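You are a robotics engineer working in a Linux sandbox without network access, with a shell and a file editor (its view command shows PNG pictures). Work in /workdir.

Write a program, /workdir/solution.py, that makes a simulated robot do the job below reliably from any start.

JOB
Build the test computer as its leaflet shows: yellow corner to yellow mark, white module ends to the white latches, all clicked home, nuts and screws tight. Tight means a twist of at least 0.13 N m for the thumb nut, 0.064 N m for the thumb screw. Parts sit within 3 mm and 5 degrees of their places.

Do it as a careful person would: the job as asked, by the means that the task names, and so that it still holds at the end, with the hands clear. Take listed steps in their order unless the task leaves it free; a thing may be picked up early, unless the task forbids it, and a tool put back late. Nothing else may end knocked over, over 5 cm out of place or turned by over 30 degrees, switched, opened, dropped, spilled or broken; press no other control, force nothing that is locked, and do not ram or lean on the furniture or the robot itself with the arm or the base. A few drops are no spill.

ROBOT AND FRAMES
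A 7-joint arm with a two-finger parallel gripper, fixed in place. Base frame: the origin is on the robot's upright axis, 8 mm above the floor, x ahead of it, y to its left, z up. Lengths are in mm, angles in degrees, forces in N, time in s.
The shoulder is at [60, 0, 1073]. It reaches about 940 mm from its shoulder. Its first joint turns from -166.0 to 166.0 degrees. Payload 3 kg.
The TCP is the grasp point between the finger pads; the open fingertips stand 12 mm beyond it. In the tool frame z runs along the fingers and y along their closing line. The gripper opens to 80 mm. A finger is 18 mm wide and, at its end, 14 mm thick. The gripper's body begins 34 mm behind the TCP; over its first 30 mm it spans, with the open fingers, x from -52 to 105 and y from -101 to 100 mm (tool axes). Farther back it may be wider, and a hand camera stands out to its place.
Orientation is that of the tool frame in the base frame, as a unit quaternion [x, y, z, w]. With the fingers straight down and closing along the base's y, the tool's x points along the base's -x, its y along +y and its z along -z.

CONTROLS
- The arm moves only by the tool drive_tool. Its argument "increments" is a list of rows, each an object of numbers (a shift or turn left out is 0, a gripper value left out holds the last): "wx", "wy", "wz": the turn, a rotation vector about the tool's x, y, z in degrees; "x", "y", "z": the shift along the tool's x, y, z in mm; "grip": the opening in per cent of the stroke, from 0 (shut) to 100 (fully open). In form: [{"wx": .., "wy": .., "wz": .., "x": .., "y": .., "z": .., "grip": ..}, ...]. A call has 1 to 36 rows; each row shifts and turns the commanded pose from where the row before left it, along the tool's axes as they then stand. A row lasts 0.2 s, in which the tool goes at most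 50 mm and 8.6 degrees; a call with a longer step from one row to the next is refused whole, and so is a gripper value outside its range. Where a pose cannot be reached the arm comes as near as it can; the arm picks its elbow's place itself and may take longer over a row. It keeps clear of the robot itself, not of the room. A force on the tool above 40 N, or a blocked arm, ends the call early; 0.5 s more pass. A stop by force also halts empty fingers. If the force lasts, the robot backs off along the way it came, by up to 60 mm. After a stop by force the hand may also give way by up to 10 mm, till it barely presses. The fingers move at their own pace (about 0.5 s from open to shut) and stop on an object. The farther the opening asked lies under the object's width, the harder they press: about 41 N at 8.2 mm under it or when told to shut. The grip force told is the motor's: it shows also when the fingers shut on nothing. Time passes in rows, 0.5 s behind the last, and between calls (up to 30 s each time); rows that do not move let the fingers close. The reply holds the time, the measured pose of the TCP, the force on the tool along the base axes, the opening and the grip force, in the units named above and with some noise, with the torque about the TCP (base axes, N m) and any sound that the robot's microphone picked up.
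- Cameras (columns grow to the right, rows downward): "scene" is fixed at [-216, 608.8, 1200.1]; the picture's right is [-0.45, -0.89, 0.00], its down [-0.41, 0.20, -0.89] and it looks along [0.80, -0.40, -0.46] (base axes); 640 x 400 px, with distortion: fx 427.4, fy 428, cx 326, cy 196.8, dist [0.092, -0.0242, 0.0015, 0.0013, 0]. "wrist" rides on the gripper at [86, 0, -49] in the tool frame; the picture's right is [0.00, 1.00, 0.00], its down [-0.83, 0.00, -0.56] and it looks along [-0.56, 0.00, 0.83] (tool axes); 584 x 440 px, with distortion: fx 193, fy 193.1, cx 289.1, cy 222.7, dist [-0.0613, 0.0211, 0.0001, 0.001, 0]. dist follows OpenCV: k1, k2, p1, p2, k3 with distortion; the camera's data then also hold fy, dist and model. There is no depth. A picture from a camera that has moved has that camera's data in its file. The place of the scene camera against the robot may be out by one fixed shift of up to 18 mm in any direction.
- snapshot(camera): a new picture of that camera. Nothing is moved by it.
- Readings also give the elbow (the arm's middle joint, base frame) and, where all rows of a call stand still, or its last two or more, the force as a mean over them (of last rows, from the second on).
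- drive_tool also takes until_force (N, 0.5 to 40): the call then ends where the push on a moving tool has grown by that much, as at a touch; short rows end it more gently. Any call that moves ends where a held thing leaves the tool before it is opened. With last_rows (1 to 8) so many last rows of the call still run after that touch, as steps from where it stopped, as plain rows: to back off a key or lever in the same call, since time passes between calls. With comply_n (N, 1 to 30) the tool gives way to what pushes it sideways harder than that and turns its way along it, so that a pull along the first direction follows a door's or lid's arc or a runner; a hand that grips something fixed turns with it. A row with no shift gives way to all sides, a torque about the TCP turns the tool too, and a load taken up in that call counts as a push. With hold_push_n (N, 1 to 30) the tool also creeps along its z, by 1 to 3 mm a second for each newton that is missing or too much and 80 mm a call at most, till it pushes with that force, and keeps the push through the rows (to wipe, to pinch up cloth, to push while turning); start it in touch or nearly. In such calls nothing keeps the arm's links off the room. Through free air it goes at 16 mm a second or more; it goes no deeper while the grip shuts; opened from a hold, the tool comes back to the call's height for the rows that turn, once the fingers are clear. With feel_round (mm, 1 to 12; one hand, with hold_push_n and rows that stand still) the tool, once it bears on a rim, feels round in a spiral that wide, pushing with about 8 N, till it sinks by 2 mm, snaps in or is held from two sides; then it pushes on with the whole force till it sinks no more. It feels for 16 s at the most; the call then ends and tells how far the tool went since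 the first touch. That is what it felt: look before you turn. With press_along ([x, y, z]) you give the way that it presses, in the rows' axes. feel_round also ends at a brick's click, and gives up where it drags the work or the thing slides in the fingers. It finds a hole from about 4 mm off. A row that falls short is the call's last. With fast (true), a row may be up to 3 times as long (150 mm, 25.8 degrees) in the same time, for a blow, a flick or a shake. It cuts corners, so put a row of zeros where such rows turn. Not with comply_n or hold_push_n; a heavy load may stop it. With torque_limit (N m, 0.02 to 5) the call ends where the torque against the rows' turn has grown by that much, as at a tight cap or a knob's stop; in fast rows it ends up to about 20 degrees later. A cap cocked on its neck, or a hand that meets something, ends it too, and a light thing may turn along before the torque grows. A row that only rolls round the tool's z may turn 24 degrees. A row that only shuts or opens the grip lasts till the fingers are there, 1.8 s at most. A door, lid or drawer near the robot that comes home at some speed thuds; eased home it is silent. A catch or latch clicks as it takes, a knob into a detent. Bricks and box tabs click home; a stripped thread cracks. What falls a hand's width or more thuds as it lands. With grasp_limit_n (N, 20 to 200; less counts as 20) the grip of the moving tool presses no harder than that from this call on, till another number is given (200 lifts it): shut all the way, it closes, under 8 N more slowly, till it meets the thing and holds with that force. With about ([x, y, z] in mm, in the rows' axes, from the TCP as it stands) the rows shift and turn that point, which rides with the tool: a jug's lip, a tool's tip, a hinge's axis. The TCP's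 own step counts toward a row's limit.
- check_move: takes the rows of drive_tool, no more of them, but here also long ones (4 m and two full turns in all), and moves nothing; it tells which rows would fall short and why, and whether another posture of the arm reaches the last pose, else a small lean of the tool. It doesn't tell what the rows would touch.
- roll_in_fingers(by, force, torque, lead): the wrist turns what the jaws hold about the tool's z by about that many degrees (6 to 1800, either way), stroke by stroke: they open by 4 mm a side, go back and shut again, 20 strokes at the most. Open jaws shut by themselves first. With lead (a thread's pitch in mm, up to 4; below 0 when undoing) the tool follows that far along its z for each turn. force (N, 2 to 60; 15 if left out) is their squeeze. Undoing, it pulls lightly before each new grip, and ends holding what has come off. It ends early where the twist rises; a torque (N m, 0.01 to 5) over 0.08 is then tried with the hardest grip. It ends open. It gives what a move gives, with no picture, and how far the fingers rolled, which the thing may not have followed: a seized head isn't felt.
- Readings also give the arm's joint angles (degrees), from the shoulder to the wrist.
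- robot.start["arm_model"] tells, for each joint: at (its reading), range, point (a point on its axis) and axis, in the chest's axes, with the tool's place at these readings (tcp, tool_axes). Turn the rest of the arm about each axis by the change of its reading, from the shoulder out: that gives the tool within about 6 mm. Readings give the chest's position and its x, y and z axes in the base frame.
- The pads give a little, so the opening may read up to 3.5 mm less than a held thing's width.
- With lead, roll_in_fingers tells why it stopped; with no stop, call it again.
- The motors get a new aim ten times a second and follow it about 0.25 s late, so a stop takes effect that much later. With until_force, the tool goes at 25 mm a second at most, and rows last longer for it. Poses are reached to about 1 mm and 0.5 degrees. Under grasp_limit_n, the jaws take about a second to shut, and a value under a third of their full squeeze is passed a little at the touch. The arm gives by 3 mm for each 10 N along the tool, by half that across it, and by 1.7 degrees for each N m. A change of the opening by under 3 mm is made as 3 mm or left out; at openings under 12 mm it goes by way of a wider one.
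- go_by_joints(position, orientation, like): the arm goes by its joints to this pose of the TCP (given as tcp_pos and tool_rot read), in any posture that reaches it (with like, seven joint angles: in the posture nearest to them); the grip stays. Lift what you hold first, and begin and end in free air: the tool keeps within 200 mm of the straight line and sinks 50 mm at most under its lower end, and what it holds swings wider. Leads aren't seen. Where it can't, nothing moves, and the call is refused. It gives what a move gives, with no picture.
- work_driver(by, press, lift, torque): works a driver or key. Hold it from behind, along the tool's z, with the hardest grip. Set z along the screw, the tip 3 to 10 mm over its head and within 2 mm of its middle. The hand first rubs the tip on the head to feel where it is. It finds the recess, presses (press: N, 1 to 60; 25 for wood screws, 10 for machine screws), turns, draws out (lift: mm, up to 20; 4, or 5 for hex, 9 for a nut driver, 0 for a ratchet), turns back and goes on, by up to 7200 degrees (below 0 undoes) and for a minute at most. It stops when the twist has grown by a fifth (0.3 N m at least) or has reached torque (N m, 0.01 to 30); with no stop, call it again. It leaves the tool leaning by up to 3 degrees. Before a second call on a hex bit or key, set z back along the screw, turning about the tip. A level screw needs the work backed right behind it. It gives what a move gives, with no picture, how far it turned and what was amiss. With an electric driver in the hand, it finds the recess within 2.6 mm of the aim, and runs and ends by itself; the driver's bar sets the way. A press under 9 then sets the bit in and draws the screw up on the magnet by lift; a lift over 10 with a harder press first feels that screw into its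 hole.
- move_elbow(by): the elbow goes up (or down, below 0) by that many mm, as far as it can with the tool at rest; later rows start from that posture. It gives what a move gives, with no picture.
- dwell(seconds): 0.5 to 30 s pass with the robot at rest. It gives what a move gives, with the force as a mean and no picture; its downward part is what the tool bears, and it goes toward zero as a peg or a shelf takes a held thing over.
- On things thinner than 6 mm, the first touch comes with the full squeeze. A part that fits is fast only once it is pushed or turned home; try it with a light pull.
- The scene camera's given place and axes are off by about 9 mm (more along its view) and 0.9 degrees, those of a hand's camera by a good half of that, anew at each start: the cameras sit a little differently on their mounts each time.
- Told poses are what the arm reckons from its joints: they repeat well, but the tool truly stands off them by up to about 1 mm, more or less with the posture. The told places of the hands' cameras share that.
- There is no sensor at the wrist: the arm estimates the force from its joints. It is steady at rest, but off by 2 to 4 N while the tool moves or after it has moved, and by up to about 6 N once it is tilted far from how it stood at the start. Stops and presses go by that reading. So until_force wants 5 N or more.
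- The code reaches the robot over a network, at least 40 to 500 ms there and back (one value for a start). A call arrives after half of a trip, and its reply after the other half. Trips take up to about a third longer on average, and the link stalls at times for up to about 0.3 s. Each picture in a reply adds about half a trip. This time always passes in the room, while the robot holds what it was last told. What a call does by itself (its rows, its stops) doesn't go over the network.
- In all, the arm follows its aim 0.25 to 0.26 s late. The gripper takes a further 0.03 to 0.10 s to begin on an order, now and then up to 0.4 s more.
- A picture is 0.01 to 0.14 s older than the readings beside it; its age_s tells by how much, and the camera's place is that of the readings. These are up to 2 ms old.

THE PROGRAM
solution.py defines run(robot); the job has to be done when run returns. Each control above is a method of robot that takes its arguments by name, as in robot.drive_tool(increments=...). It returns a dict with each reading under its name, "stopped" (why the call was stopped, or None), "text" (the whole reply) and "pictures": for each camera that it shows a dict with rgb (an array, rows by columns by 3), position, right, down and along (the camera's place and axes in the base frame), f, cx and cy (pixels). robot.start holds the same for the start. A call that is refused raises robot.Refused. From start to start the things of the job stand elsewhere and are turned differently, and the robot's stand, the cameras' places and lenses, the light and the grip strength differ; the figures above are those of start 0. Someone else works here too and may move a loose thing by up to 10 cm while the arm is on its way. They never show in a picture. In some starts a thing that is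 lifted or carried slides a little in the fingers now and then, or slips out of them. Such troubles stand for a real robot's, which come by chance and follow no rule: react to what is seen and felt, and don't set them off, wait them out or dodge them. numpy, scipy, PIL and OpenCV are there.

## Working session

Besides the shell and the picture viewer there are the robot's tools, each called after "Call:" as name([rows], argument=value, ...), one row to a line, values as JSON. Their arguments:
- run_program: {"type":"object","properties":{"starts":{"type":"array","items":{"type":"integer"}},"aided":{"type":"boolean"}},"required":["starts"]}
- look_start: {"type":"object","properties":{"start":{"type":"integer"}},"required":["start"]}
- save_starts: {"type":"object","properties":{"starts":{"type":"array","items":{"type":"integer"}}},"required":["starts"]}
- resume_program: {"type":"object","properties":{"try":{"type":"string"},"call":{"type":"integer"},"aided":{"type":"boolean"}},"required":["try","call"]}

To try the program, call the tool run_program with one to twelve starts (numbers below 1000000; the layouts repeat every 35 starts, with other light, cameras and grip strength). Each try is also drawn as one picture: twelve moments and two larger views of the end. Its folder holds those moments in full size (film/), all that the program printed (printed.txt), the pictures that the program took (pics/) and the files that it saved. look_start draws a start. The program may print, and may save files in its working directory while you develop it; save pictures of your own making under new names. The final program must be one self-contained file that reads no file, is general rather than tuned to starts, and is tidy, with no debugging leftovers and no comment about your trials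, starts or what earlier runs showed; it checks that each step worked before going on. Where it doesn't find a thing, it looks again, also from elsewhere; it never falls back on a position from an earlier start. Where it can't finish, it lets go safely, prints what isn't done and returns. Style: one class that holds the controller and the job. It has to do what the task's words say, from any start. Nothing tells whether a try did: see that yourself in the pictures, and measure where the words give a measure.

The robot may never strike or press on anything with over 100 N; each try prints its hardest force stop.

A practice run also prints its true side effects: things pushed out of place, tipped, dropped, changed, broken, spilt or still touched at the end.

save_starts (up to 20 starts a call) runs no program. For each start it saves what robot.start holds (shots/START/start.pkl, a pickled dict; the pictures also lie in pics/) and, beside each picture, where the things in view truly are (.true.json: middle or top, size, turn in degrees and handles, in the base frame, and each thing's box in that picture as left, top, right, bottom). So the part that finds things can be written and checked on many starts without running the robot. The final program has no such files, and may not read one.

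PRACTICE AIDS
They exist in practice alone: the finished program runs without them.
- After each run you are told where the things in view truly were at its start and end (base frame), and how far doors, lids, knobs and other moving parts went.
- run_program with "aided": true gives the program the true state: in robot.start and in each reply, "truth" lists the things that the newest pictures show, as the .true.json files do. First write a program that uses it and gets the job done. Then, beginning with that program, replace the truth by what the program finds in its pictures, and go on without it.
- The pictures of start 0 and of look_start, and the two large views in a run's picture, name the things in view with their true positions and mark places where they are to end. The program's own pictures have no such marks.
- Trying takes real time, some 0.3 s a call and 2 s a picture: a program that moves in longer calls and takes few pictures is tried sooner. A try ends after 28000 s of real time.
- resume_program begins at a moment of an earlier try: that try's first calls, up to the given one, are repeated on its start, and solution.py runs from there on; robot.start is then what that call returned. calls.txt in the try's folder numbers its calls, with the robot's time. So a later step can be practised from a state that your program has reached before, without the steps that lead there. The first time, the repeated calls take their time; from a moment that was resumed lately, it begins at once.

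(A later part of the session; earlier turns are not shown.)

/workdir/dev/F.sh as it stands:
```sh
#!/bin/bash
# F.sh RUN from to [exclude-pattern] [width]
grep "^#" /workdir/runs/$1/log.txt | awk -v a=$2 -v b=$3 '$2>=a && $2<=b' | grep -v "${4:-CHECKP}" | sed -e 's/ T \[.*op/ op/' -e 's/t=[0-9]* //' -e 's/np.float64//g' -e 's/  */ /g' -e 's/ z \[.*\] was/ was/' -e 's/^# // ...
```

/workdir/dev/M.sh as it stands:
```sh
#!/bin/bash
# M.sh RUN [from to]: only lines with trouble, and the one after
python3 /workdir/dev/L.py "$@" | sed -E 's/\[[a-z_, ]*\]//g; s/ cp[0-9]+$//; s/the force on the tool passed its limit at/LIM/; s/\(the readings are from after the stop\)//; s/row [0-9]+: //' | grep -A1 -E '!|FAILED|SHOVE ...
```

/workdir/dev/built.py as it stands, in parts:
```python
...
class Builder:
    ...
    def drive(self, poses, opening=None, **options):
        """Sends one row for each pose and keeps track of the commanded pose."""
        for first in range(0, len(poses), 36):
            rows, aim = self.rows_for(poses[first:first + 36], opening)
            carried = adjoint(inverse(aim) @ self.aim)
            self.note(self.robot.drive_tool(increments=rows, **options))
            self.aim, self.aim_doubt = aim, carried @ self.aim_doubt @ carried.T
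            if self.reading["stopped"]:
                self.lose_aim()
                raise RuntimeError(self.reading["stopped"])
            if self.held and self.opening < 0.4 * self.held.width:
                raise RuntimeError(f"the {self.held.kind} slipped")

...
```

Call:
run_program(starts=[194,197,199,202,203,205,207,223,196,206], aided=true)

```text
start 194: the program ran to its end; ended at 2817 s after 1347 calls; force stops 0; side effects: none; picture: runs/045_start194/film.png
truly, at the start (base frame, mm): processor middle [551.0, 37.0, 747.0], turned -69.0 degrees; heat sink middle [800.0, -54.0, 752.0], turned 148.0 degrees; thumb nut middle [500.0, -6.0, 741.0], turned 137.0 degrees; thumb nut middle [707.0, -114.0, 741.0], turned -75.0 degrees; cooler fan middle [660.0, 19.0, 740.0], turned -54.0 degrees; long memory module middle [732.0, 194.0, 757.0], turned -45.0 degrees; long memory module middle [750.0, 176.0, 757.0], turned -45.0 degrees; long memory module middle [769.0, 157.0, 757.0], turned -45.0 degrees; long memory module middle [787.0, 139.0, 757.0], turned -45.0 degrees; graphics card middle [322.0, 511.0, 772.0], turned -55.0 degrees; network card middle [221.0, 274.0, 742.0], turned -135.0 degrees; sound card middle [312.0, 614.0, 745.0], turned 35.0 degrees; thumb screw middle [297.0, 401.0, 739.0], turned -157.0 degrees; thumb screw middle [144.0, 538.0, 739.0], turned -55.0 degrees; thumb screw middle [412.0, 510.0, 739.0], turned 29.0 degrees; boot stick middle [606.0, -60.0, 759.0], turned -63.0 degrees
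truly, at the end (base frame, mm): heat sink middle [505.0, 229.0, 782.0], turned -45.0 degrees; thumb nut middle [541.0, 265.0, 783.0], turned -5.0 degrees; thumb nut middle [468.0, 191.0, 784.0], turned -125.0 degrees; cooler fan middle [505.0, 229.0, 806.0], turned -45.0 degrees; long memory module middle [461.0, 272.0, 776.0], turned -45.0 degrees; long memory module middle [445.0, 287.0, 776.0], turned -45.0 degrees; long memory module middle [565.0, 169.0, 776.0], turned -45.0 degrees; long memory module middle [549.0, 184.0, 776.0], turned -45.0 degrees; graphics card middle [468.0, 355.0, 791.0], turned -45.0 degrees; network card middle [449.0, 389.0, 791.0], turned -45.0 degrees; sound card middle [417.0, 414.0, 791.0], turned -45.0 degrees; thumb screw middle [466.0, 463.0, 831.0], turned -14.0 degrees; thumb screw middle [523.0, 407.0, 831.0], turned -71.0 degrees; thumb screw middle [494.0, 435.0, 831.0], turned -8.0 degrees; boot stick middle [438.0, 160.0, 781.0], turned 136.0 degrees; mainboard test frame middle [476.0, 277.0, 778.0], turned -45.0 degrees

start 197: the program ran to its end; ended at 2901 s after 1187 calls; force stops 0; side effects: none; picture: runs/045_start197/film.png
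truly, at the start (base frame, mm): processor middle [570.0, 193.0, 765.0], turned -61.0 degrees; heat sink middle [809.0, 273.0, 770.0], turned 80.0 degrees; thumb nut middle [695.0, 190.0, 758.0], turned -93.0 degrees; thumb nut middle [433.0, 227.0, 758.0], turned -43.0 degrees; cooler fan middle [770.0, 165.0, 757.0], turned 159.0 degrees; long memory module middle [645.0, 376.0, 774.0], turned -37.0 degrees; long memory module middle [666.0, 361.0, 774.0], turned -37.0 degrees; long memory module middle [687.0, 345.0, 774.0], turned -37.0 degrees; long memory module middle [707.0, 329.0, 774.0], turned -37.0 degrees; graphics card middle [272.0, 655.0, 790.0], turned -17.0 degrees; network card middle [233.0, 679.0, 790.0], turned -17.0 degrees; sound card middle [188.0, 687.0, 790.0], turned -17.0 degrees; thumb screw middle [217.0, 535.0, 756.0], turned 152.0 degrees; thumb screw middle [285.0, 544.0, 756.0], turned 147.0 degrees; thumb screw middle [345.0, 641.0, 756.0], turned -127.0 degrees; boot stick middle [650.0, 139.0, 777.0], turned -59.0 degrees
truly, at the end (base frame, mm): heat sink middle [476.0, 389.0, 800.0], turned -35.0 degrees; thumb nut middle [447.0, 346.0, 801.0], turned -131.0 degrees; thumb nut middle [507.0, 431.0, 801.0], turned 23.0 degrees; cooler fan middle [476.0, 389.0, 823.0], turned 145.0 degrees; long memory module middle [545.0, 340.0, 793.0], turned -35.0 degrees; long memory module middle [408.0, 437.0, 793.0], turned -35.0 degrees; long memory module middle [527.0, 353.0, 793.0], turned -35.0 degrees; long memory module middle [426.0, 424.0, 793.0], turned -35.0 degrees; graphics card middle [419.0, 508.0, 809.0], turned -35.0 degrees; network card middle [395.0, 538.0, 809.0], turned -35.0 degrees; sound card middle [360.0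, 558.0, 809.0], turned -35.0 degrees; thumb screw middle [433.0, 591.0, 848.0], turned -27.0 degrees; thumb screw middle [400.0, 614.0, 848.0], turned 1.0 degrees; thumb screw middle [465.0, 568.0, 848.0], turned -29.0 degrees; boot stick middle [422.0, 311.0, 799.0], turned 145.0 degrees; mainboard test frame middle [440.0, 432.0, 796.0], turned -35.0 degrees

start 199: the program ran to its end; ended at 2789 s after 1199 calls; force stops 0; side effects: none; picture: runs/045_start199/film.png
truly, at the start (base frame, mm): processor middle [540.0, -24.0, 747.0], turned -58.0 degrees; heat sink middle [872.0, -2.0, 752.0], turned -132.0 degrees; thumb nut middle [667.0, -16.0, 747.0], turned -50.0 degrees; thumb nut middle [655.0, -175.0, 741.0], turned 143.0 degrees; cooler fan middle [752.0, -154.0, 740.0], turned -16.0 degrees; long memory module middle [720.0, 134.0, 757.0], turned -54.0 degrees; long memory module middle [735.0, 112.0, 757.0], turned -54.0 degrees; long memory module middle [750.0, 91.0, 757.0], turned -54.0 degrees; long memory module middle [765.0, 70.0, 757.0], turned -54.0 degrees; graphics card middle [385.0, 373.0, 746.0], turned 129.0 degrees; network card middle [378.0, 504.0, 772.0], turned -52.0 degrees; sound card middle [347.0, 537.0, 772.0], turned -52.0 degrees; thumb screw middle [301.0, 401.0, 739.0], turned -28.0 degrees; thumb screw middle [178.0, 353.0, 739.0], turned -92.0 degrees; boot stick middle [648.0, -100.0, 759.0], turned -69.0 degrees; processor rest middle [540.0, -24.0, 738.0], turned -58.0 degrees
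truly, at the end (base frame, mm): heat sink middle [523.0, 166.0, 782.0], turned 130.0 degrees; thumb nut middle [483.0, 132.0, 784.0], turned -78.0 degrees; thumb nut middle [563.0, 199.0, 783.0], turned -33.0 degrees; cooler fan middle [523.0, 166.0, 806.0], turned -50.0 degrees; long memory module middle [469.0, 230.0, 776.0], turned -50.0 degrees; long memory module middle [577.0, 101.0, 776.0], turned -50.0 degrees; long memory module middle [563.0, 118.0, 776.0], turned -50.0 degrees; long memory module middle [483.0, 213.0, 776.0], turned -50.0 degrees; graphics card middle [499.0, 296.0, 791.0], turned -50.0 degrees; network card middle [483.0, 331.0, 791.0], turned -50.0 degrees; sound card middle [454.0, 359.0, 791.0], turned -51.0 degrees; thumb screw middle [533.0, 373.0, 831.0], turned -20.0 degrees; thumb screw middle [558.0, 342.0, 831.0], turned 6.0 degrees; thumb screw middle [507.0, 403.0, 831.0], turned 12.0 degrees; boot stick middle [450.0, 105.0, 781.0], turned 129.0 degrees; mainboard test frame middle [499.0, 217.0, 778.0], turned -50.0 degrees

start 202: the program ran to its end; ended at 2968 s after 1253 calls; force stops 0; side effects: none; picture: runs/045_start202/film.png
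truly, at the start (base frame, mm): processor middle [554.0, 61.0, 756.0], turned -33.0 degrees; heat sink middle [827.0, 34.0, 761.0], turned 98.0 degrees; thumb nut middle [633.0, -83.0, 750.0], turned -110.0 degrees; thumb nut middle [711.0, -135.0, 750.0], turned -29.0 degrees; cooler fan middle [643.0, 22.0, 749.0], turned 46.0 degrees; long memory module middle [744.0, 204.0, 766.0], turned -70.0 degrees; long memory module middle [753.0, 179.0, 766.0], turned -70.0 degrees; long memory module middle [762.0, 155.0, 766.0], turned -70.0 degrees; long memory module middle [770.0, 131.0, 766.0], turned -70.0 degrees; graphics card middle [547.0, 632.0, 781.0], turned -54.0 degrees; network card middle [623.0, 522.0, 747.0], turned -60.0 degrees; sound card middle [499.0, 708.0, 781.0], turned -54.0 degrees; thumb screw middle [434.0, 595.0, 748.0], turned 14.0 degrees; thumb screw middle [373.0, 467.0, 748.0], turned -71.0 degrees; thumb screw middle [355.0, 559.0, 748.0], turned -179.0 degrees; boot stick middle [620.0, 94.0, 768.0], turned -86.0 degrees
truly, at the end (base frame, mm): heat sink middle [557.0, 282.0, 791.0], turned 123.0 degrees; thumb nut middle [601.0, 309.0, 792.0], turned -170.0 degrees; thumb nut middle [514.0, 253.0, 793.0], turned -137.0 degrees; cooler fan middle [557.0, 282.0, 815.0], turned -57.0 degrees; long memory module middle [524.0, 333.0, 785.0], turned -57.0 degrees; long memory module middle [591.0, 229.0, 785.0], turned -57.0 degrees; long memory module middle [512.0, 351.0, 785.0], turned -57.0 degrees; long memory module middle [603.0, 211.0, 785.0], turned -57.0 degrees; graphics card middle [548.0, 413.0, 800.0], turned -57.0 degrees; network card middle [537.0, 450.0, 800.0], turned -57.0 degrees; sound card middle [511.0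, 481.0, 800.0], turned -57.0 degrees; thumb screw middle [591.0, 486.0, 840.0], turned -79.0 degrees; thumb screw middle [569.0, 519.0, 840.0], turned -32.0 degrees; thumb screw middle [613.0, 452.0, 840.0], turned -25.0 degrees; boot stick middle [478.0, 229.0, 790.0], turned 123.0 degrees; mainboard test frame middle [539.0, 335.0, 787.0], turned -57.0 degrees

start 203: the program ran to its end; ended at 2992 s after 1204 calls; force stops 0; side effects: none; picture: runs/045_start203/film.png
truly, at the start (base frame, mm): processor middle [527.0, 21.0, 747.0], turned -75.0 degrees; heat sink middle [819.0, -37.0, 752.0], turned 123.0 degrees; thumb nut middle [598.0, 57.0, 740.0], turned 13.0 degrees; thumb nut middle [622.0, 17.0, 740.0], turned -149.0 degrees; cooler fan middle [684.0, -139.0, 739.0], turned 90.0 degrees; long memory module middle [712.0, 140.0, 756.0], turned -59.0 degrees; long memory module middle [726.0, 117.0, 756.0], turned -59.0 degrees; long memory module middle [739.0, 95.0, 756.0], turned -59.0 degrees; long memory module middle [753.0, 73.0, 756.0], turned -59.0 degrees; graphics card middle [407.0, 488.0, 750.0], turned -54.0 degrees; network card middle [362.0, 558.0, 772.0], turned -54.0 degrees; sound card middle [331.0, 592.0, 772.0], turned -54.0 degrees; thumb screw middle [379.0, 149.0, 738.0], turned -25.0 degrees; thumb screw middle [508.0, 617.0, 738.0], turned 5.0 degrees; thumb screw middle [195.0, 496.0, 738.0], turned -57.0 degrees; boot stick middle [628.0, -67.0, 759.0], turned -75.0 degrees
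truly, at the end (base frame, mm): heat sink middle [535.0, 218.0, 781.0], turned 123.0 degrees; thumb nut middle [491.0, 190.0, 783.0], turned 166.0 degrees; thumb nut middle [578.0, 247.0, 783.0], turned 61.0 degrees; cooler fan middle [535.0, 218.0, 805.0], turned 123.0 degrees; long memory module middle [500.0, 271.0, 776.0], turned -57.0 degrees; long memory module middle [568.0, 167.0, 776.0], turned -57.0 degrees; long memory module middle [580.0, 148.0, 775.0], turned -57.0 degrees; long memory module middle [488.0, 289.0, 775.0], turned -57.0 degrees; graphics card middle [525.0, 351.0, 791.0], turned -57.0 degrees; network card middle [513.0, 388.0, 791.0], turned -57.0 degrees; sound card middle [487.0, 419.0, 791.0], turned -57.0 degrees; thumb screw middle [589.0, 390.0, 830.0], turned -26.0 degrees; thumb screw middle [567.0, 424.0, 830.0], turned -38.0 degrees; thumb screw middle [545.0, 457.0, 830.0], turned -14.0 degrees; boot stick middle [455.0, 166.0, 780.0], turned -57.0 degrees; mainboard test frame middle [516.0, 272.0, 778.0], turned -57.0 degrees
truly, parts that move: mailer right inner wall turns from 90 (shut) to 0 (open) degrees: -0 at the start, -0 to -0 on the way, -0 at the end; mailer right front ear turns from 90 (shut) to 0 (open) degrees: -0 at the start, -0 to -0 on the way, -0 at the end

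start 205: the program ran to its end; ended at 3590 s after 1420 calls; force stops 0; side effects: none; picture: runs/045_start205/film.png
truly, at the start (base frame, mm): processor middle [424.0, 168.0, 751.0], turned -32.0 degrees; heat sink middle [675.0, 187.0, 757.0], turned -120.0 degrees; thumb nut middle [279.0, 240.0, 745.0], turned 136.0 degrees; thumb nut middle [664.0, 455.0, 745.0], turned -5.0 degrees; cooler fan middle [657.0, 58.0, 744.0], turned 10.0 degrees; long memory module middle [521.0, 293.0, 761.0], turned -25.0 degrees; long memory module middle [544.0, 282.0, 761.0], turned -25.0 degrees; long memory module middle [568.0, 271.0, 761.0], turned -25.0 degrees; long memory module middle [592.0, 261.0, 761.0], turned -25.0 degrees; graphics card middle [183.0, 569.0, 751.0], turned 147.0 degrees; network card middle [331.0, 643.0, 742.0], turned 152.0 degrees; sound card middle [189.0, 709.0, 748.0], turned 54.0 degrees; thumb screw middle [62.0, 391.0, 743.0], turned -112.0 degrees; thumb screw middle [30.0, 541.0, 743.0], turned 5.0 degrees; thumb screw middle [-111.0, 570.0, 743.0], turned 173.0 degrees; boot stick middle [519.0, 106.0, 764.0], turned -23.0 degrees
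truly, at the end (base frame, mm): heat sink middle [373.0, 366.0, 786.0], turned 147.0 degrees; thumb nut middle [400.0, 409.0, 788.0], turned 52.0 degrees; thumb nut middle [343.0, 323.0, 788.0], turned 153.0 degrees; cooler fan middle [373.0, 366.0, 810.0], turned 147.0 degrees; long memory module middle [320.0, 400.0, 780.0], turned -33.0 degrees; long memory module middle [423.0, 332.0, 780.0], turned -33.0 degrees; long memory module middle [302.0, 412.0, 780.0], turned -33.0 degrees; long memory module middle [442.0, 320.0, 780.0], turned -33.0 degrees; graphics card middle [311.0, 484.0, 796.0], turned -33.0 degrees; network card middle [285.0, 513.0, 796.0], turned -33.0 degrees; sound card middle [249.0, 531.0, 796.0], turned -33.0 degrees; thumb screw middle [287.0, 589.0, 835.0], turned 40.0 degrees; thumb screw middle [354.0, 545.0, 835.0], turned -34.0 degrees; thumb screw middle [321.0, 567.0, 835.0], turned 20.0 degrees; boot stick middle [319.0, 287.0, 785.0], turned 147.0 degrees; mainboard test frame middle [333.0, 408.0, 782.0], turned -33.0 degrees

start 207: the program ran to its end; ended at 3034 s after 1260 calls; force stops 0; side effects: none; picture: runs/045_start207/film.png
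truly, at the start (base frame, mm): processor middle [617.0, 290.0, 748.0], turned -16.0 degrees; heat sink middle [820.0, 427.0, 753.0], turned -124.0 degrees; thumb nut middle [723.0, 191.0, 741.0], turned 107.0 degrees; thumb nut middle [547.0, 259.0, 741.0], turned -33.0 degrees; cooler fan middle [744.0, 370.0, 740.0], turned 152.0 degrees; long memory module middle [616.0, 463.0, 757.0], turned -25.0 degrees; long memory module middle [639.0, 452.0, 757.0], turned -25.0 degrees; long memory module middle [663.0, 442.0, 757.0], turned -25.0 degrees; long memory module middle [686.0, 431.0, 757.0], turned -25.0 degrees; graphics card middle [257.0, 716.0, 773.0], turned -15.0 degrees; network card middle [134.0, 742.0, 746.0], turned 148.0 degrees; sound card middle [177.0, 744.0, 773.0], turned -15.0 degrees; thumb screw middle [147.0, 627.0, 739.0], turned -142.0 degrees; thumb screw middle [196.0, 411.0, 739.0], turned -13.0 degrees; thumb screw middle [78.0, 480.0, 739.0], turned 74.0 degrees; boot stick middle [626.0, 190.0, 760.0], turned -1.0 degrees
truly, at the end (base frame, mm): heat sink middle [435.0, 449.0, 783.0], turned 150.0 degrees; thumb nut middle [461.0, 495.0, 784.0], turned 147.0 degrees; thumb nut middle [408.0, 405.0, 784.0], turned -130.0 degrees; cooler fan middle [435.0, 449.0, 806.0], turned 150.0 degrees; long memory module middle [507.0, 408.0, 776.0], turned -30.0 degrees; long memory module middle [488.0, 418.0, 777.0], turned -30.0 degrees; long memory module middle [381.0, 481.0, 777.0], turned -30.0 degrees; long memory module middle [362.0, 492.0, 776.0], turned -30.0 degrees; graphics card middle [367.0, 564.0, 792.0], turned -30.0 degrees; network card middle [340.0, 592.0, 792.0], turned -30.0 degrees; sound card middle [303.0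, 607.0, 792.0], turned -30.0 degrees; thumb screw middle [373.0, 648.0, 831.0], turned 1.0 degrees; thumb screw middle [407.0, 628.0, 831.0], turned -5.0 degrees; thumb screw middle [338.0, 668.0, 831.0], turned -13.0 degrees; boot stick middle [387.0, 368.0, 782.0], turned -30.0 degrees; mainboard test frame middle [394.0, 489.0, 779.0], turned -30.0 degrees

start 223: the program ran to its end; ended at 2928 s after 1243 calls; force stops 0; side effects: none; picture: runs/045_start223/film.png
truly, at the start (base frame, mm): processor middle [614.0, -59.0, 745.0], turned -80.0 degrees; heat sink middle [858.0, -47.0, 751.0], turned -59.0 degrees; thumb nut middle [758.0, -117.0, 739.0], turned -115.0 degrees; thumb nut middle [858.0, 157.0, 739.0], turned 102.0 degrees; cooler fan middle [794.0, -177.0, 738.0], turned 149.0 degrees; long memory module middle [717.0, 64.0, 755.0], turned -54.0 degrees; long memory module middle [732.0, 43.0, 755.0], turned -54.0 degrees; long memory module middle [747.0, 22.0, 755.0], turned -54.0 degrees; long memory module middle [763.0, 1.0, 755.0], turned -54.0 degrees; graphics card middle [500.0, 480.0, 771.0], turned -55.0 degrees; network card middle [483.0, 523.0, 771.0], turned -55.0 degrees; sound card middle [588.0, 665.0, 736.0], turned 135.0 degrees; thumb screw middle [364.0, 443.0, 737.0], turned 153.0 degrees; thumb screw middle [418.0, 157.0, 737.0], turned -97.0 degrees; thumb screw middle [407.0, 368.0, 737.0], turned -26.0 degrees; boot stick middle [663.0, -104.0, 758.0], turned -52.0 degrees
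truly, at the end (base frame, mm): heat sink middle [591.0, 181.0, 780.0], turned 125.0 degrees; thumb nut middle [548.0, 151.0, 782.0], turned 111.0 degrees; thumb nut middle [633.0, 211.0, 782.0], turned 59.0 degrees; cooler fan middle [591.0, 181.0, 804.0], turned -54.0 degrees; long memory module middle [542.0, 249.0, 774.0], turned -55.0 degrees; long memory module middle [639.0, 113.0, 774.0], turned -55.0 degrees; long memory module middle [626.0, 130.0, 774.0], turned -55.0 degrees; long memory module middle [554.0, 231.0, 774.0], turned -55.0 degrees; graphics card middle [575.0, 312.0, 790.0], turned -55.0 degrees; network card middle [563.0, 349.0, 790.0], turned -54.0 degrees; sound card middle [535.0, 379.0, 790.0], turned -54.0 degrees; thumb screw middle [616.0, 387.0, 829.0], turned -58.0 degrees; thumb screw middle [639.0, 354.0, 829.0], turned -61.0 degrees; thumb screw middle [592.0, 419.0, 829.0], turned -49.0 degrees; boot stick middle [513.0, 126.0, 779.0], turned 126.0 degrees; mainboard test frame middle [570.0, 234.0, 776.0], turned -55.0 degrees
truly, parts that move: mailer right inner wall turns from 90 (shut) to 0 (open) degrees: -0 at the start, -0 to -0 on the way, -0 at the end

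start 196: the program ran to its end; ended at 3432 s after 1443 calls; force stops 1, the hardest at 40 N; side effects: none; picture: runs/045_start196/film.png
truly, at the start (base frame, mm): processor middle [521.0, 87.0, 748.0], turned -52.0 degrees; heat sink middle [783.0, 274.0, 753.0], turned -56.0 degrees; thumb nut middle [832.0, 163.0, 741.0], turned 33.0 degrees; thumb nut middle [770.0, 97.0, 741.0], turned -47.0 degrees; cooler fan middle [735.0, 30.0, 740.0], turned -79.0 degrees; long memory module middle [597.0, 227.0, 757.0], turned -52.0 degrees; long memory module middle [613.0, 207.0, 757.0], turned -52.0 degrees; long memory module middle [629.0, 187.0, 757.0], turned -52.0 degrees; long memory module middle [645.0, 166.0, 757.0], turned -52.0 degrees; graphics card middle [305.0, 599.0, 773.0], turned -43.0 degrees; network card middle [85.0, 603.0, 738.0], turned -137.0 degrees; sound card middle [244.0, 664.0, 773.0], turned -43.0 degrees; thumb screw middle [385.0, 619.0, 739.0], turned -156.0 degrees; thumb screw middle [226.0, 332.0, 739.0], turned 38.0 degrees; thumb screw middle [331.0, 694.0, 739.0], turned -171.0 degrees; boot stick middle [681.0, 111.0, 760.0], turned -20.0 degrees
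truly, at the end (base frame, mm): heat sink middle [470.0, 332.0, 782.0], turned 137.0 degrees; thumb nut middle [505.0, 371.0, 784.0], turned 47.0 degrees; thumb nut middle [434.0, 295.0, 784.0], turned -150.0 degrees; cooler fan middle [470.0, 332.0, 806.0], turned -43.0 degrees; long memory module middle [408.0, 390.0, 776.0], turned -43.0 degrees; long memory module middle [424.0, 375.0, 777.0], turned -43.0 degrees; long memory module middle [515.0, 291.0, 777.0], turned -43.0 degrees; long memory module middle [531.0, 276.0, 776.0], turned -43.0 degrees; graphics card middle [428.0, 459.0, 792.0], turned -43.0 degrees; network card middle [409.0, 492.0, 792.0], turned -43.0 degrees; sound card middle [376.0, 516.0, 792.0], turned -43.0 degrees; thumb screw middle [423.0, 567.0, 831.0], turned -96.0 degrees; thumb screw middle [453.0, 540.0, 831.0], turned -157.0 degrees; thumb screw middle [727.0, 310.0, 745.0], turned -42.0 degrees; boot stick middle [681.0, 111.0, 760.0], turned -20.0 degrees; mainboard test frame middle [439.0, 381.0, 779.0], turned -43.0 degrees
Not finished (the thumb screw cannot be reached). Still to be fitted: thumb screw, boot stick.

start 206: the program ran to its end; ended at 2529 s after 1134 calls; force stops 0; side effects: none; picture: runs/045_start206/film.png
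truly, at the start (base frame, mm): processor middle [495.0, 244.0, 747.0], turned -8.0 degrees; heat sink middle [757.0, 334.0, 753.0], turned -19.0 degrees; thumb nut middle [664.0, 487.0, 741.0], turned -88.0 degrees; thumb nut middle [700.0, 115.0, 741.0], turned -2.0 degrees; cooler fan middle [648.0, 190.0, 740.0], turned -19.0 degrees; long memory module middle [563.0, 364.0, 757.0], turned -33.0 degrees; long memory module middle [585.0, 350.0, 757.0], turned -33.0 degrees; long memory module middle [607.0, 335.0, 757.0], turned -33.0 degrees; long memory module middle [629.0, 321.0, 757.0], turned -33.0 degrees; graphics card middle [215.0, 645.0, 773.0], turned -31.0 degrees; network card middle [182.0, 678.0, 772.0], turned -31.0 degrees; sound card middle [94.0, 666.0, 746.0], turned 149.0 degrees; thumb screw middle [4.0, 473.0, 739.0], turned 40.0 degrees; thumb screw middle [107.0, 375.0, 739.0], turned -73.0 degrees; thumb screw middle [173.0, 764.0, 739.0], turned 41.0 degrees; boot stick middle [499.0, 154.0, 759.0], turned -34.0 degrees
truly, at the end (base frame, mm): heat sink middle [387.0, 403.0, 782.0], turned -33.0 degrees; thumb nut middle [360.0, 359.0, 784.0], turned -76.0 degrees; thumb nut middle [416.0, 447.0, 784.0], turned 28.0 degrees; cooler fan middle [387.0, 403.0, 806.0], turned 147.0 degrees; long memory module middle [440.0, 369.0, 776.0], turned -33.0 degrees; long memory module middle [458.0, 357.0, 776.0], turned -33.0 degrees; long memory module middle [317.0, 448.0, 776.0], turned -33.0 degrees; long memory module middle [336.0, 436.0, 776.0], turned -33.0 degrees; graphics card middle [325.0, 519.0, 791.0], turned -33.0 degrees; network card middle [300.0, 549.0, 791.0], turned -33.0 degrees; sound card middle [264.0, 566.0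, 792.0], turned -33.0 degrees; thumb screw middle [335.0, 603.0, 831.0], turned -1.0 degrees; thumb screw middle [301.0, 625.0, 831.0], turned 12.0 degrees; thumb screw middle [369.0, 582.0, 831.0], turned -31.0 degrees; boot stick middle [337.0, 323.0, 781.0], turned 147.0 degrees; mainboard test frame middle [349.0, 444.0, 778.0], turned -33.0 degrees
```

```bash
cd /workdir; for s in 194 197 199 202 203 205 207 223 206; do echo "== $s"; W=170 bash dev/M.sh 045_start$s; grep -E "DEAD|GO HOME" runs/045_start$s/log.txt | cut -c1-150; done
```

```text
== 194
# 854 t=1627 GO HOME
== 197
== 199
105:sink1.92@405,157,-22 MOVE124(-1,0,30;180,15,180)->390,150 h0.03 108:! the sink is not where it was 
118:sink1.91@381,240,-22 127:sink2.19@381,240,-23 MOVE231(-18,0,35;180,30,180)->390,150 c55.9/56 135:ERR-1.4,0.6,-1.7
== 202
24:scene 0.51 [ 22.2 -17.9 -3.8] ypr [ 0.2 -0.2 0.2] 60:STOCK  69:cpu3.92@237,-129,-9 FIT68(0,0,11;-90,0,180)->55,-5 h3.71 c36.2/37.5 <thud> 79:! the held thing left the 
89:cpu2.49@92,-19,3 98:cpu2.42@92,-18,4 FIT238(0,0,12;0,0,180)->55,-5 h5.23 c36.2/37.5 116:p1e(0.1,0.5,-0.4) I3.51(0.2,0.1,-0.2)z0.2
186:nut1.76@410,-154,-13 MOVE200(-4,0,23;0,90,0)->427,-58 h0.0 189:! the nut is not where it was 
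199:nut2.14@500,-98,-12 MOVE205(-6,0,24;180,76,180)->379,11 h1.54 c16.8/17.6
352:nut2.12@383,-96,-13 361:nut2.0@383,-96,-13 MOVE257(-7,0,26;180,64,180)->360,-150 h2.26 c16.5/17.6 <thud> 371:! the held thing left the tool
381:nut1.58@362,-140,-14 MOVE511(-7,-1,26;145,58,140)->360,-150 h1.68 c16.5/21.3 389:ERR2.8,0.1,-0.0 392:ERR1.3,-2.0,-0.1
832:gfx1.58@-242,164,-16 FIT52(-6,0,53;-90,0,180)->-58,45 h1.28 c13.9/13.5 838:! the held thing left the tool
850:gfx1.28@-242,164,-16 FIT110(-6,0,53;-90,0,180)->-58,45 h1.41 c13.9/13.5 <snap> 877:p0e(-0.5,0.4,-0.8) I1.92(-0.2,-0.3,-0.5)z-0.2
== 203
111:sink2.26@425,92,-22 FIT43(0,0,31;0,0,180)->55,-5 h0.02 114:! the sink is not where it was 
124:sink2.12@406,159,-22 133:sink2.23@405,159,-22 MOVE124(-1,0,30;0,-15,180)->405,135 h2.57 c56.0/56
== 205
21:scene 0.5 [ 3.8 17.3 13.7] ypr [-0.6 1.2 -0.1] 57:STOCK  66:cpu2.54@208,-142,-9 FIT68(0,0,11;180,0,180)->55,-5 h1.08 c36.3/37.5 76:! the held thing left the tool
86:cpu2.7@170,-111,-11 95:cpu2.65@170,-112,-12 FIT299(0,0,12;180,0,180)->55,-5 h3.48 c34.1/37.5 116:p1e(0.0,-0.3,0.7) I3.39(0.4,0.6,-0.1)z0.1
== 207
615:mod1.1@230,100,-16 FIT31(0,0,42;-90,0,180)->117,-5 h4.24 c5.5/6 625:! the held thing left the tool
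635:mod1.82@117,-11,8 FIT31(0,0,42;-90,0,180)->117,-5 h3.27 c5.5/6 <snap> 661:p0e(0.4,0.1,-0.1) I2.43(-0.1,-0.9,-0.1)z0.1
682:mod1.24@282,104,-16 FIT31(0,0,42;-90,0,180)->-29,-5 h4.63 c5.5/6 688:! the mod slipped 
700:mod0.98@285,104,-16 FIT48(0,0,42;90,0,180)->-29,-5 h3.75 c5.5/6 <snap> 729:p0e(0.8,-0.1,-0.5) I2.87(0.2,-0.4,-0.5)z0.1
== 223
== 206
```

```bash
cd /workdir; python3 dev/L.py 045_start196 | sed -E 's/\[[a-z_, ]*\]//g; s/ cp[0-9]+$//' | grep -n "" | sed -n '1p;17,60p' | cut -c1-420
```

```text
1:24:scene 0.49 [ -0. 6.5 -14.7] ypr [-0.9 0.1 -0.9] 61:STOCK [('nut', (0.9))] 70:cpu1.77@259,-151,-9 FIT68(0,0,11;-90,0,180)->55,-5 h1.41 c36.1/37.5 88:p1e(0.4,0.4,-0.0) I2.65(0.0,0.4,0.1)z-0.6
17:922:screw1.29@-300,156,-15 MOVE166(-6,0,19;180,-90,0)->-198,-29 h1.02 c12.6/13.8 935:SLID-0.5,0.7,1.0
18:952:screw1.0@-198,-28,-15 FIT85(-9,0,21;180,46,180)->-138,135 h1.85 c12.6/13.5 987:! row 9: the force on the tool passed its limit at 40 N (the readings are from after the stop)
19:1004:screw0.63@258,155,-23 1013:screw0.54@257,152,-22 1031:screw0.57@259,153,-23 1085:screw1.16@-64,-99,-3 MOVE915(-11,-6,12;-53,11,-78)->347,-120 h1.7 1089:! row 10: the force on the tool changed by as much as was asked
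20:1100:screw1.09@-122,-159,-15 MOVE159(-6,0,19;180,-90,0)->-198,-29 h0.51 c12.6/13.8 1112:! row 4: the held thing left the tool
21:1123:screw1.12@-230,-71,-15 1132:screw1.28@-228,-70,-15 MOVE242(-6,0,12;90,0,90)->-198,-34 h0.83 c24.1/25.0 1145:! row 2: the held thing left the tool
22:1156:screw1.3@-228,-30,3 MOVE309(-9,0,9;0,35,0)->-296,-31 h2.49 c11.8/13.8
23:1184:screw1.18@-207,136,-16 MOVE390(-9,1,18;-130,-47,-58)->-329,-18 h0.0 1187:! the screw is not where it was 
24:1197:screw1.32@-265,169,-15 1206:screw1.11@-265,168,-15 MOVE223(-8,0,17;0,76,0)->-343,-31 h1.27 c12.6/13.8
25:1236:screw1.18@-344,-30,-15 FIT131(-9,0,21;180,46,180)->-138,135 h1.68 c12.6/13.5 1256:p2e(-0.1,-0.0,4.5) r r T T I0.53(0.2,-0.6,-1.3)z-0.7
26:1289:screw1.09@-301,-30,-15 FIT131(-9,0,21;180,46,180)->-98,135 h1.29 c12.6/13.5 1310:p2e(0.1,-0.3,4.7) r r T T 1333:BOARD MOVED [-0.8 -0. -0. ] ypr [-0.1 -0. 0. ] I0.37(0.0,-0.1,-1.3)z-0.7
27:1343:screw1.35@-63,-99,-3 MOVE859(-9,6,12;-136,-10,-80)->-283,-18 h1.7 1347:! row 10: the force on the tool changed by as much as was asked
28:1358:screw1.22@-63,-99,-3 MOVE924(-9,6,12;-136,-10,-80)->-283,-18 h0.0 1361:! the screw is not where it was 
29:1371:screw1.38@-63,-99,-4 1371:SHOVE screw False 215 [-44. -12.] 70 [ -11.5 -136.9 11.2] ypr [ 19.6 -23.7 178.6] 1374:! row 11: the force on the tool changed by as much as was asked
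30:1385:screw1.42@-63,-99,-4 MOVE1047(-9,-8,11;-53,11,-82)->348,-119 h2.34 1389:! row 9: the force on the tool changed by as much as was asked
31:1401:screw1.27@-63,-100,-4 MOVE1017(-9,8,11;-136,-10,-80)->-283,-18 h0.0 1404:! the screw is not where it was 
32:1414:screw1.33@-63,-100,-4 MOVE1077(-9,-8,11;-53,11,-82)->348,-119 h1.79 1418:! row 10: the force on the tool changed by as much as was asked
33:1429:screw1.28@-63,-100,-4 1429:DEAD END the screw cannot be reached ['next_move']
34:1439:screw1.26@-35,-103,-8 1439:DEAD END the screw cannot be reached ['next_move']
35:1440:GIVE UP Traceback (most recent call last): 1443:END [, , , , , , [('screw', (-58.0, 135.0, 64.7))], [('stick', (55.0, -100.0, 3.0))]]
```

```bash
cd /workdir; bash dev/F.sh 045_start196 952 992 'snapshot|check_move' 260
```

```text
952 close thumb screw 1.0 [-198. -27.7 -14.7] ypr [-70.2 90. 106.4]
952 level 1.02 [0.3 0.3]
952 PLAN thumb screw fit 85 [-9.3 0. 21.3] ypr [180. 46. 180.] -> [-138. 135. 64.7] ypr [-160. 0. 0.]
955 hover thumb screw 1.85 1.0 [ 0.7 0.2 -0.2] ERR [0.2 1. 0.7] yaw 50.0 tilt 90 z [732.0, 747.0]
957 closed 12.6 want 13.5 42.1 [1.9, 0.1, 0.1]
960 in hand thumb screw 12.6 False [(0.24, '0.0 0.0 0.0d'), (0.23, '0.0 0.1 0.0d')] ERR [-1.1 1. 1. ] yaw 50.0 tilt 90 was ERR [-1. 1.1 1. ] y
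963 in hand thumb screw 12.6 False [(0.32, '0.2 0.3 0.1d'), (0.35, '0.3 0.4 -0.0d')] ERR [ 0.7 -0.9 1.2] yaw -18.0 tilt 0 was ERR [ 0.8 -0.6 1.6] y
963 base 0.39 [0.21 0.02 0.06]
965 CHECKPOINT over thumb screw
966 in hand thumb screw 12.6 False [(0.34, '-0.0 -0.0 0.0d'), (0.35, '0.1 0.0 -0.1d')] ERR [ 0.1 -0.1 0.6] yaw -18.0 tilt 0 was ERR [ 0. -0.4 0.5] y
966 base 0.38 [0.21 0.15 0.04]
968 touch [0.3 6.1 7.9] ypr [ 0.1 -0.2 -0.2] F [-1.09, 1.35, 4.78] op 12.6 {}
971 touch [ 0.5 -0.1 5.8] ypr [ 0.1 -0.1 -0.2] F [-1.14, 0.85, 3.87] op 12.6 {}
973 touch [-1.3 -0.3 6.3] ypr [ 0.2 -0.2 -0.2] F [0.3, 0.02, 2.73] op 12.6 {}
975 touch [-1.2 -0.6 6.4] ypr [ 0.3 -0.2 -0.2] F [-1.23, -3.22, 4.09] op 12.6 {}
977 touch [ 0.4 -0.5 7.3] ypr [ 0.3 -0.1 0.1] F [-3.33, -3.29, 5.74] op 12.6 {}
979 touch [-0.8 -0.3 7.2] ypr [ 0.1 0. -0.3] F [1.37, 4.85, 2.66] op 12.6 {}
981 touch [-1.7 -0.3 7.4] ypr [ 0.2 -0.2 -0. ] F [-2.38, 0.52, 6.92] op 12.6 {}
983 touch [-0.2 -0.2 7.6] ypr [ 0.1 0. -0.3] F [1.21, 3.31, 2.2] op 12.6 {}
985 touch [-1.6 -0.6 7.6] ypr [ 0.3 -0.2 0.1] F [-3.06, -1.71, 3.47] op 12.3 {}
986 touch [ 1. -0.6 8.6] ypr [ 0.3 -0.1 0.1] F [-0.98, 0.41, 3.61] op 12.3 {}
987 MISHAP stopped in row 9: the force on the tool passed its limit at 40 N (the readings are from after the stop); the commanded pose is now the measured one ['carry_out', 'insert', 'peg_in', 'probe', 'touch', 'lead', 'creep', 'drive']
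```

```bash
cd /workdir; cat dev/F.sh; sed -n '/^967 /,/^994 /p' runs/045_start196/log.txt | grep -v "^#\|check_move" | sed -E "s/'joint angles': \[[^]]*\],? ?//; s/'increments': //; s/grip None//; s/'ft_torque': \[[^]]*\], //; s/drive_tool//; s/'//g" | cut -c1-230
```

```text
#!/bin/bash
# F.sh RUN from to [exclude-pattern] [width]
grep "^#" /workdir/runs/$1/log.txt | awk -v a=$2 -v b=$3 '$2>=a && $2<=b' | grep -v "${4:-CHECKP}" | sed -e 's/ T \[.*op/ op/' -e 's/t=[0-9]* //' -e 's/np.float64//g' -e 's/  */ /g' -e 's/ z \[.*\] was/ was/' -e 's/^# //' | cut -c1-${5:-160}
967 [1778]  {11 rows } -> {t: 2105.9, tcp_pos: [428.9, 557.3, 848.4], force: [-0.4, 1.9, 2.5], mean force: [-0.44, 1.92, 2.16], opening: 12.6, grip_force: 42.2, }
968 [1780]  {3 rows } -> {t: 2107.4, tcp_pos: [429.0, 557.3, 848.3], force: [-1.2, 1.4, 4.7], mean force: [-1.09, 1.35, 4.78], opening: 12.6, grip_force: 41.9, }
969 [1784]  {12 rows } -> {t: 2110.7, tcp_pos: [431.4, 563.4, 847.7], force: [0.1, 2.7, -1.6], mean force: [0.17, 2.57, -1.43], opening: 12.6, grip_force: 42.2, }
970 [1787]  {4 rows } -> {t: 2112.5, tcp_pos: [431.2, 563.1, 846.2], force: [-1.0, 1.0, 2.0], mean force: [-0.85, 1.01, 2.1], opening: 12.6, grip_force: 41.8, }
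971 [1789]  {3 rows } -> {t: 2114.0, tcp_pos: [431.2, 563.1, 846.2], force: [-1.2, 0.8, 4.0], mean force: [-1.14, 0.85, 3.87], opening: 12.6, grip_force: 42.2, }
972 [1794]  {11 rows } -> {t: 2117.1, tcp_pos: [433.0, 562.6, 846.7], force: [1.7, 1.5, -3.3], mean force: [1.06, 2.03, -2.36], opening: 12.6, grip_force: 42.1, }
973 [1797]  {4 rows } -> {t: 2118.8, tcp_pos: [433.0, 562.6, 846.7], force: [0.1, 0.0, 2.9], mean force: [0.3, 0.02, 2.73], opening: 12.6, grip_force: 41.6, }
974 [1802]  {10 rows } -> {t: 2121.7, tcp_pos: [433.0, 562.9, 846.8], force: [-0.5, -2.0, -1.6], mean force: [-0.59, -2.02, -1.69], opening: 12.6, grip_force: 42.1, }
975 [1805]  {4 rows } -> {t: 2123.4, tcp_pos: [433.0, 562.9, 846.8], force: [-1.3, -3.2, 4.3], mean force: [-1.23, -3.22, 4.09], opening: 12.6, grip_force: 42.1, }
976 [1809]  {10 rows } -> {t: 2126.3, tcp_pos: [431.4, 563.4, 847.8], force: [-0.8, -2.2, -0.3], mean force: [-0.86, -2.19, -0.09], opening: 12.6, grip_force: 42.0, }
977 [1812]  {4 rows } -> {t: 2128.1, tcp_pos: [431.5, 563.6, 847.7], force: [-3.4, -3.3, 5.7], mean force: [-3.33, -3.29, 5.74], opening: 12.6, grip_force: 42.0, }
978 [1817]  {11 rows } -> {t: 2131.2, tcp_pos: [432.4, 562.8, 847.6], force: [1.1, 5.9, -0.6], mean force: [1.03, 5.76, -0.75], opening: 12.6, grip_force: 42.1, }
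979 [1820]  {4 rows } -> {t: 2132.8, tcp_pos: [432.4, 562.8, 847.6], force: [1.5, 4.9, 2.5], mean force: [1.37, 4.85, 2.66], opening: 12.6, grip_force: 41.9, }
980 [1825]  {10 rows } -> {t: 2135.8, tcp_pos: [433.2, 562.3, 847.9], force: [-1.5, 2.3, 1.0], mean force: [-1.28, 2.09, 1.09], opening: 12.6, grip_force: 42.4, }
981 [1827]  {4 rows } -> {t: 2137.5, tcp_pos: [433.4, 562.5, 847.8], force: [-2.4, 0.7, 6.8], mean force: [-2.38, 0.52, 6.92], opening: 12.6, grip_force: 42.0, }
982 [1832]  {11 rows } -> {t: 2140.7, tcp_pos: [431.8, 562.9, 848.0], force: [0.8, 2.9, -0.7], mean force: [0.74, 2.75, -0.67], opening: 12.6, grip_force: 41.7, }
983 [1835]  {3 rows } -> {t: 2142.2, tcp_pos: [431.8, 562.9, 848.0], force: [1.2, 3.3, 2.4], mean force: [1.21, 3.31, 2.2], opening: 12.6, grip_force: 42.1, }
984 [1840]  {10 rows } -> {t: 2145.1, tcp_pos: [433.3, 562.9, 848.1], force: [-2.5, -0.9, 0.3], mean force: [-2.52, -0.8, 0.27], opening: 12.3, grip_force: 42.2, }
985 [1843]  {3 rows } -> {t: 2146.6, tcp_pos: [433.4, 562.9, 848.0], force: [-3.0, -1.7, 3.4], mean force: [-3.06, -1.71, 3.47], opening: 12.3, grip_force: 41.7, }
986 [1848]  {10 rows } -> {t: 2149.5, tcp_pos: [431.0, 563.9, 849.0], force: [-0.9, 0.4, 4.0], mean force: [-0.98, 0.41, 3.61], opening: 12.3, grip_force: 42.0, }
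987 [1852]  {10 rows } -> {stopped: stopped in row 9: the force on the tool passed its limit at 40 N (the readings are from after the stop); the commanded pose is now the measured one, t: 2152.1, tcp_pos: [432.4, 563.3, 849.5], fo
988 [1855]  {6 rows } -> {t: 2154.2, tcp_pos: [433.0, 562.8, 889.7], force: [-0.5, 0.8, -0.7], opening: 12.3, grip_force: 42.1, stops so far: 1, the hardest at 40 N}
990 [1858]  {13 rows } -> {t: 2158.3, tcp_pos: [733.5, 302.0, 894.2], force: [-1.3, 1.2, -1.5], mean force: [-1.01, 1.15, -1.68], opening: 12.3, grip_force: 41.7, stops so far: 1, the hardest at 40 N}
991 [1862]  {25 rows , until_force: 6} -> {t: 2164.2, tcp_pos: [732.6, 301.9, 779.2], force: [-0.8, 0.6, 1.9], opening: 12.3, grip_force: 42.3, stops so far: 1, the hardest at 40 N}
992 [1863]  {3 rows grip 40.37499999999999, grasp_limit_n: 200} -> {t: 2165.9, tcp_pos: [732.6, 302.0, 779.4], force: [-0.8, 0.7, 2.0], mean force: [-0.84, 0.58, 1.92], opening: 32.5, grip_force: 0.0, stops so far: 1, the hardest 
993 [1864]  {5 rows } -> {t: 2167.9, tcp_pos: [748.8, 278.6, 804.9], force: [0.5, -0.9, -0.6], opening: 32.5, grip_force: 0.0, stops so far: 1, the hardest at 40 N}
994 [1865]  {2 rows } -> {t: 2169.2, tcp_pos: [748.6, 278.9, 804.8], force: [0.7, -0.8, -0.4], mean force: [0.57, -0.83, -0.5], opening: 32.5, grip_force: 0.1, stops so far: 1, the hardest at 40 N}
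```

```bash
cd /workdir; python3 - <<'E'
import re,glob,collections
import numpy as np
for kind in ('thumb screw','thumb nut'):
  H=collections.Counter(); first=[]; 
  for d in sorted(glob.glob('runs/0[34]*_start*/log.txt')):
    if d<'runs/035': continue
    cur=None; seqs=[]
    for l in open(d):
        if 'CHECKPOINT over '+kind in l: cur=[]; seqs.append(cur)
        elif cur is not None and l[0]=='#' and ' touch ' in l:
            v=np.array(re.search(r'touch \[([^\]]*)\]',l).group(1).split(),float); cur.append(v)
        elif cur is not None and l[0]=='#' and ('CHECKPOINT' in l): cur=None
    for s in seqs:
        H[len(s)]+=1
        if len(s)==2: first.append((s[0][2],s[1][2]))
        if len(s)>2: print(kind,d[5:-8],' '.join('(%.1f,%.1f)%.1f'%tuple(v) for v in s[:12]))
  first=np.array(first); print(H); print('rim',np.percentile(first[:,0],(0,5,25,50,75,95,100))); print('in',np.percentile(first[:,1],(0,5,25,50,75,95,100)));print('diff',np.percentile(first[:,0]-first[:,1],(0,5,25,50,75,95,100)))
E
```

```text
thumb screw 035_start52 (0.4,6.3)7.2 (-0.0,-0.3)7.2 (-0.8,0.3)7.1 (0.8,-0.2)4.5
thumb screw 036_start48 (-0.1,6.1)7.4 (-0.1,0.0)7.5 (-1.5,0.2)7.6 (1.0,-0.7)5.4 (1.1,-0.7)5.1
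thumb screw 036_start54 (0.6,6.3)5.8 (0.3,-0.3)4.8 (-0.2,-0.3)4.8 (0.8,-0.4)5.5 (-1.7,-0.1)6.3 (2.3,-0.3)4.9 (0.8,-0.5)4.9 (0.5,0.4)5.3 (0.2,-0.8)6.1 (-1.0,0.9)6.9 (0.2,-0.6)6.1 (-0.3,-0.6)6.1
thumb screw 036_start54 (0.1,6.2)6.2 (-0.3,-0.5)4.9 (-0.6,-0.3)4.9 (-0.9,-1.1)5.5 (-1.2,0.4)7.3 (-0.4,-0.6)7.8 (-1.1,-0.3)7.4 (1.0,-0.6)8.4 (-0.3,-0.3)8.2 (-1.3,0.0)8.2 (-1.4,-0.3)8.1 (2.0,-0.6)9.6
thumb screw 036_start54 (0.1,5.9)4.9 (0.1,-0.4)4.8 (-1.0,-0.3)4.7 (1.2,0.1)4.7 (-2.2,-0.0)4.6 (1.9,-0.2)4.7 (0.2,-0.8)4.7 (0.3,0.9)4.6 (-1.1,-1.3)4.7 (-1.3,0.7)4.5 (0.8,-1.0)4.5 (0.8,0.6)4.4
thumb screw 036_start54 (0.1,6.2)4.0 (-0.3,-0.0)3.9 (-0.6,0.0)3.9 (1.1,-0.5)3.7 (-2.1,-0.3)3.9 (1.8,-0.0)3.9 (-0.1,-1.4)3.7 (0.0,0.4)3.7 (-1.0,-1.4)3.6 (-1.2,0.7)3.6 (0.6,-1.0)3.6 (1.0,0.8)3.5
thumb screw 036_start54 (0.4,6.1)5.4 (0.3,-0.3)4.3 (-0.6,-0.0)4.8 (-0.4,-0.6)5.1 (0.3,0.1)5.1 (1.2,-0.1)5.3 (-0.0,-0.7)5.6 (-0.8,0.1)5.6 (1.7,-1.2)6.7 (0.2,-0.6)6.7 (-0.5,-0.3)6.7 (1.6,-0.7)7.8
thumb screw 036_start54 (-0.3,6.8)5.4 (0.2,-0.7)5.6 (-0.8,-0.4)5.9 (1.3,-0.5)5.6 (-1.6,-0.1)5.8 (2.3,-0.7)5.4 (-0.1,-1.4)5.5 (-0.2,0.3)5.4 (-0.6,-1.1)5.3 (-0.7,0.8)5.7 (1.2,-1.1)5.4 (1.7,0.5)5.4
thumb screw 036_start54 (0.0,-6.9)6.4 (0.3,-0.8)5.3 (1.3,-0.2)5.8 (0.8,-0.2)7.9 (-0.4,-0.2)7.7 (0.9,-0.1)9.1 (0.4,-0.2)9.1 (-1.2,-0.2)9.7 (2.2,-0.4)10.9 (-0.2,-0.3)11.1 (0.4,0.2)11.3 (-0.5,0.0)11.3
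thumb screw 036_start57 (0.0,5.8)5.8 (-0.3,0.1)4.9 (-0.9,-0.0)4.8 (-1.0,-0.0)4.9 (-0.9,0.1)5.0 (-0.9,0.0)4.9 (-0.9,0.1)5.0 (-0.8,0.1)5.0 (-0.8,0.0)5.0 (-0.9,0.0)5.0 (-0.8,0.1)5.0 (-0.8,0.1)5.0
thumb screw 039_start64 (-0.1,6.4)7.4 (0.1,-0.2)7.5 (-0.6,0.2)5.2 (-1.4,0.1)5.4 (-1.8,0.2)5.4 (-1.5,-0.2)6.3 (-2.5,-0.1)6.5 (-2.3,0.3)6.6 (-3.2,-0.6)7.0 (-1.5,0.9)9.9 (0.1,0.3)9.6 (-1.1,-0.6)8.3
thumb screw 040_start150 (-0.7,6.3)7.8 (-0.2,-0.2)6.0 (-1.2,-0.1)5.4
thumb screw 041_start142 (-0.3,6.5)7.7 (-0.6,-0.3)7.6 (-0.9,0.0)7.6 (0.5,-0.2)4.6
thumb screw 041_start154 (-0.7,6.3)8.3 (-0.4,-0.2)8.4 (-0.9,-0.2)8.3 (0.4,-0.1)8.2 (-2.1,-0.5)8.2 (1.4,-0.4)7.8 (-0.2,-0.9)8.0 (-0.4,0.9)8.0 (-1.4,-1.0)7.8 (-0.9,0.9)8.0 (0.4,-0.9)7.7 (0.8,0.8)7.9
thumb screw 041_start163 (-0.4,6.5)7.7 (-0.5,0.1)7.4 (-1.4,-0.2)7.5 (1.0,-0.1)4.5
thumb screw 044_start191 (-1.1,6.9)7.2 (-0.7,0.2)7.2 (-1.3,0.4)7.5 (0.5,-0.4)4.4
thumb screw 045_start196 (0.3,6.1)7.9 (0.5,-0.1)5.8 (-1.3,-0.3)6.3 (-1.2,-0.6)6.4 (0.4,-0.5)7.3 (-0.8,-0.3)7.2 (-1.7,-0.3)7.4 (-0.2,-0.2)7.6 (-1.6,-0.6)7.6 (1.0,-0.6)8.6
Counter({2: 157, 36: 7, 4: 4, 5: 1, 16: 1, 28: 1, 3: 1, 15: 1, 10: 1})
rim [0.5 6.9 7.2 7.4 7.6 7.9 8.5]
in [4.1  4.28 4.6  4.8  5.   5.32 5.6 ]
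diff [-4.5   2.38  2.5   2.6   2.8   3.    3.1 ]
thumb nut 035_start60 (-0.2,4.3)15.1 (-0.4,0.0)15.3 (-1.1,-0.2)15.2 (0.2,0.3)15.2 (-2.4,0.1)15.1 (0.7,0.3)4.8
thumb nut 035_start65 (0.1,4.5)14.5 (-0.2,0.5)14.5 (-0.9,0.3)14.3 (0.9,-0.4)4.4
thumb nut 036_start50 (0.2,3.9)14.6 (0.6,0.0)13.7 (-1.0,-0.1)14.5 (0.9,-0.1)4.3
thumb nut 041_start142 (0.3,3.8)14.5 (0.4,-0.1)14.6 (-0.0,0.3)4.4
Counter({2: 111, 4: 2, 6: 1, 3: 1})
rim [13.4  13.8  14.3  14.5  14.65 14.95 15.  ]
in [3.2  3.55 4.1  4.4  4.6  4.9  5.  ]
diff [ 9.6  9.8 10.  10.1 10.2 10.4 10.5]
```

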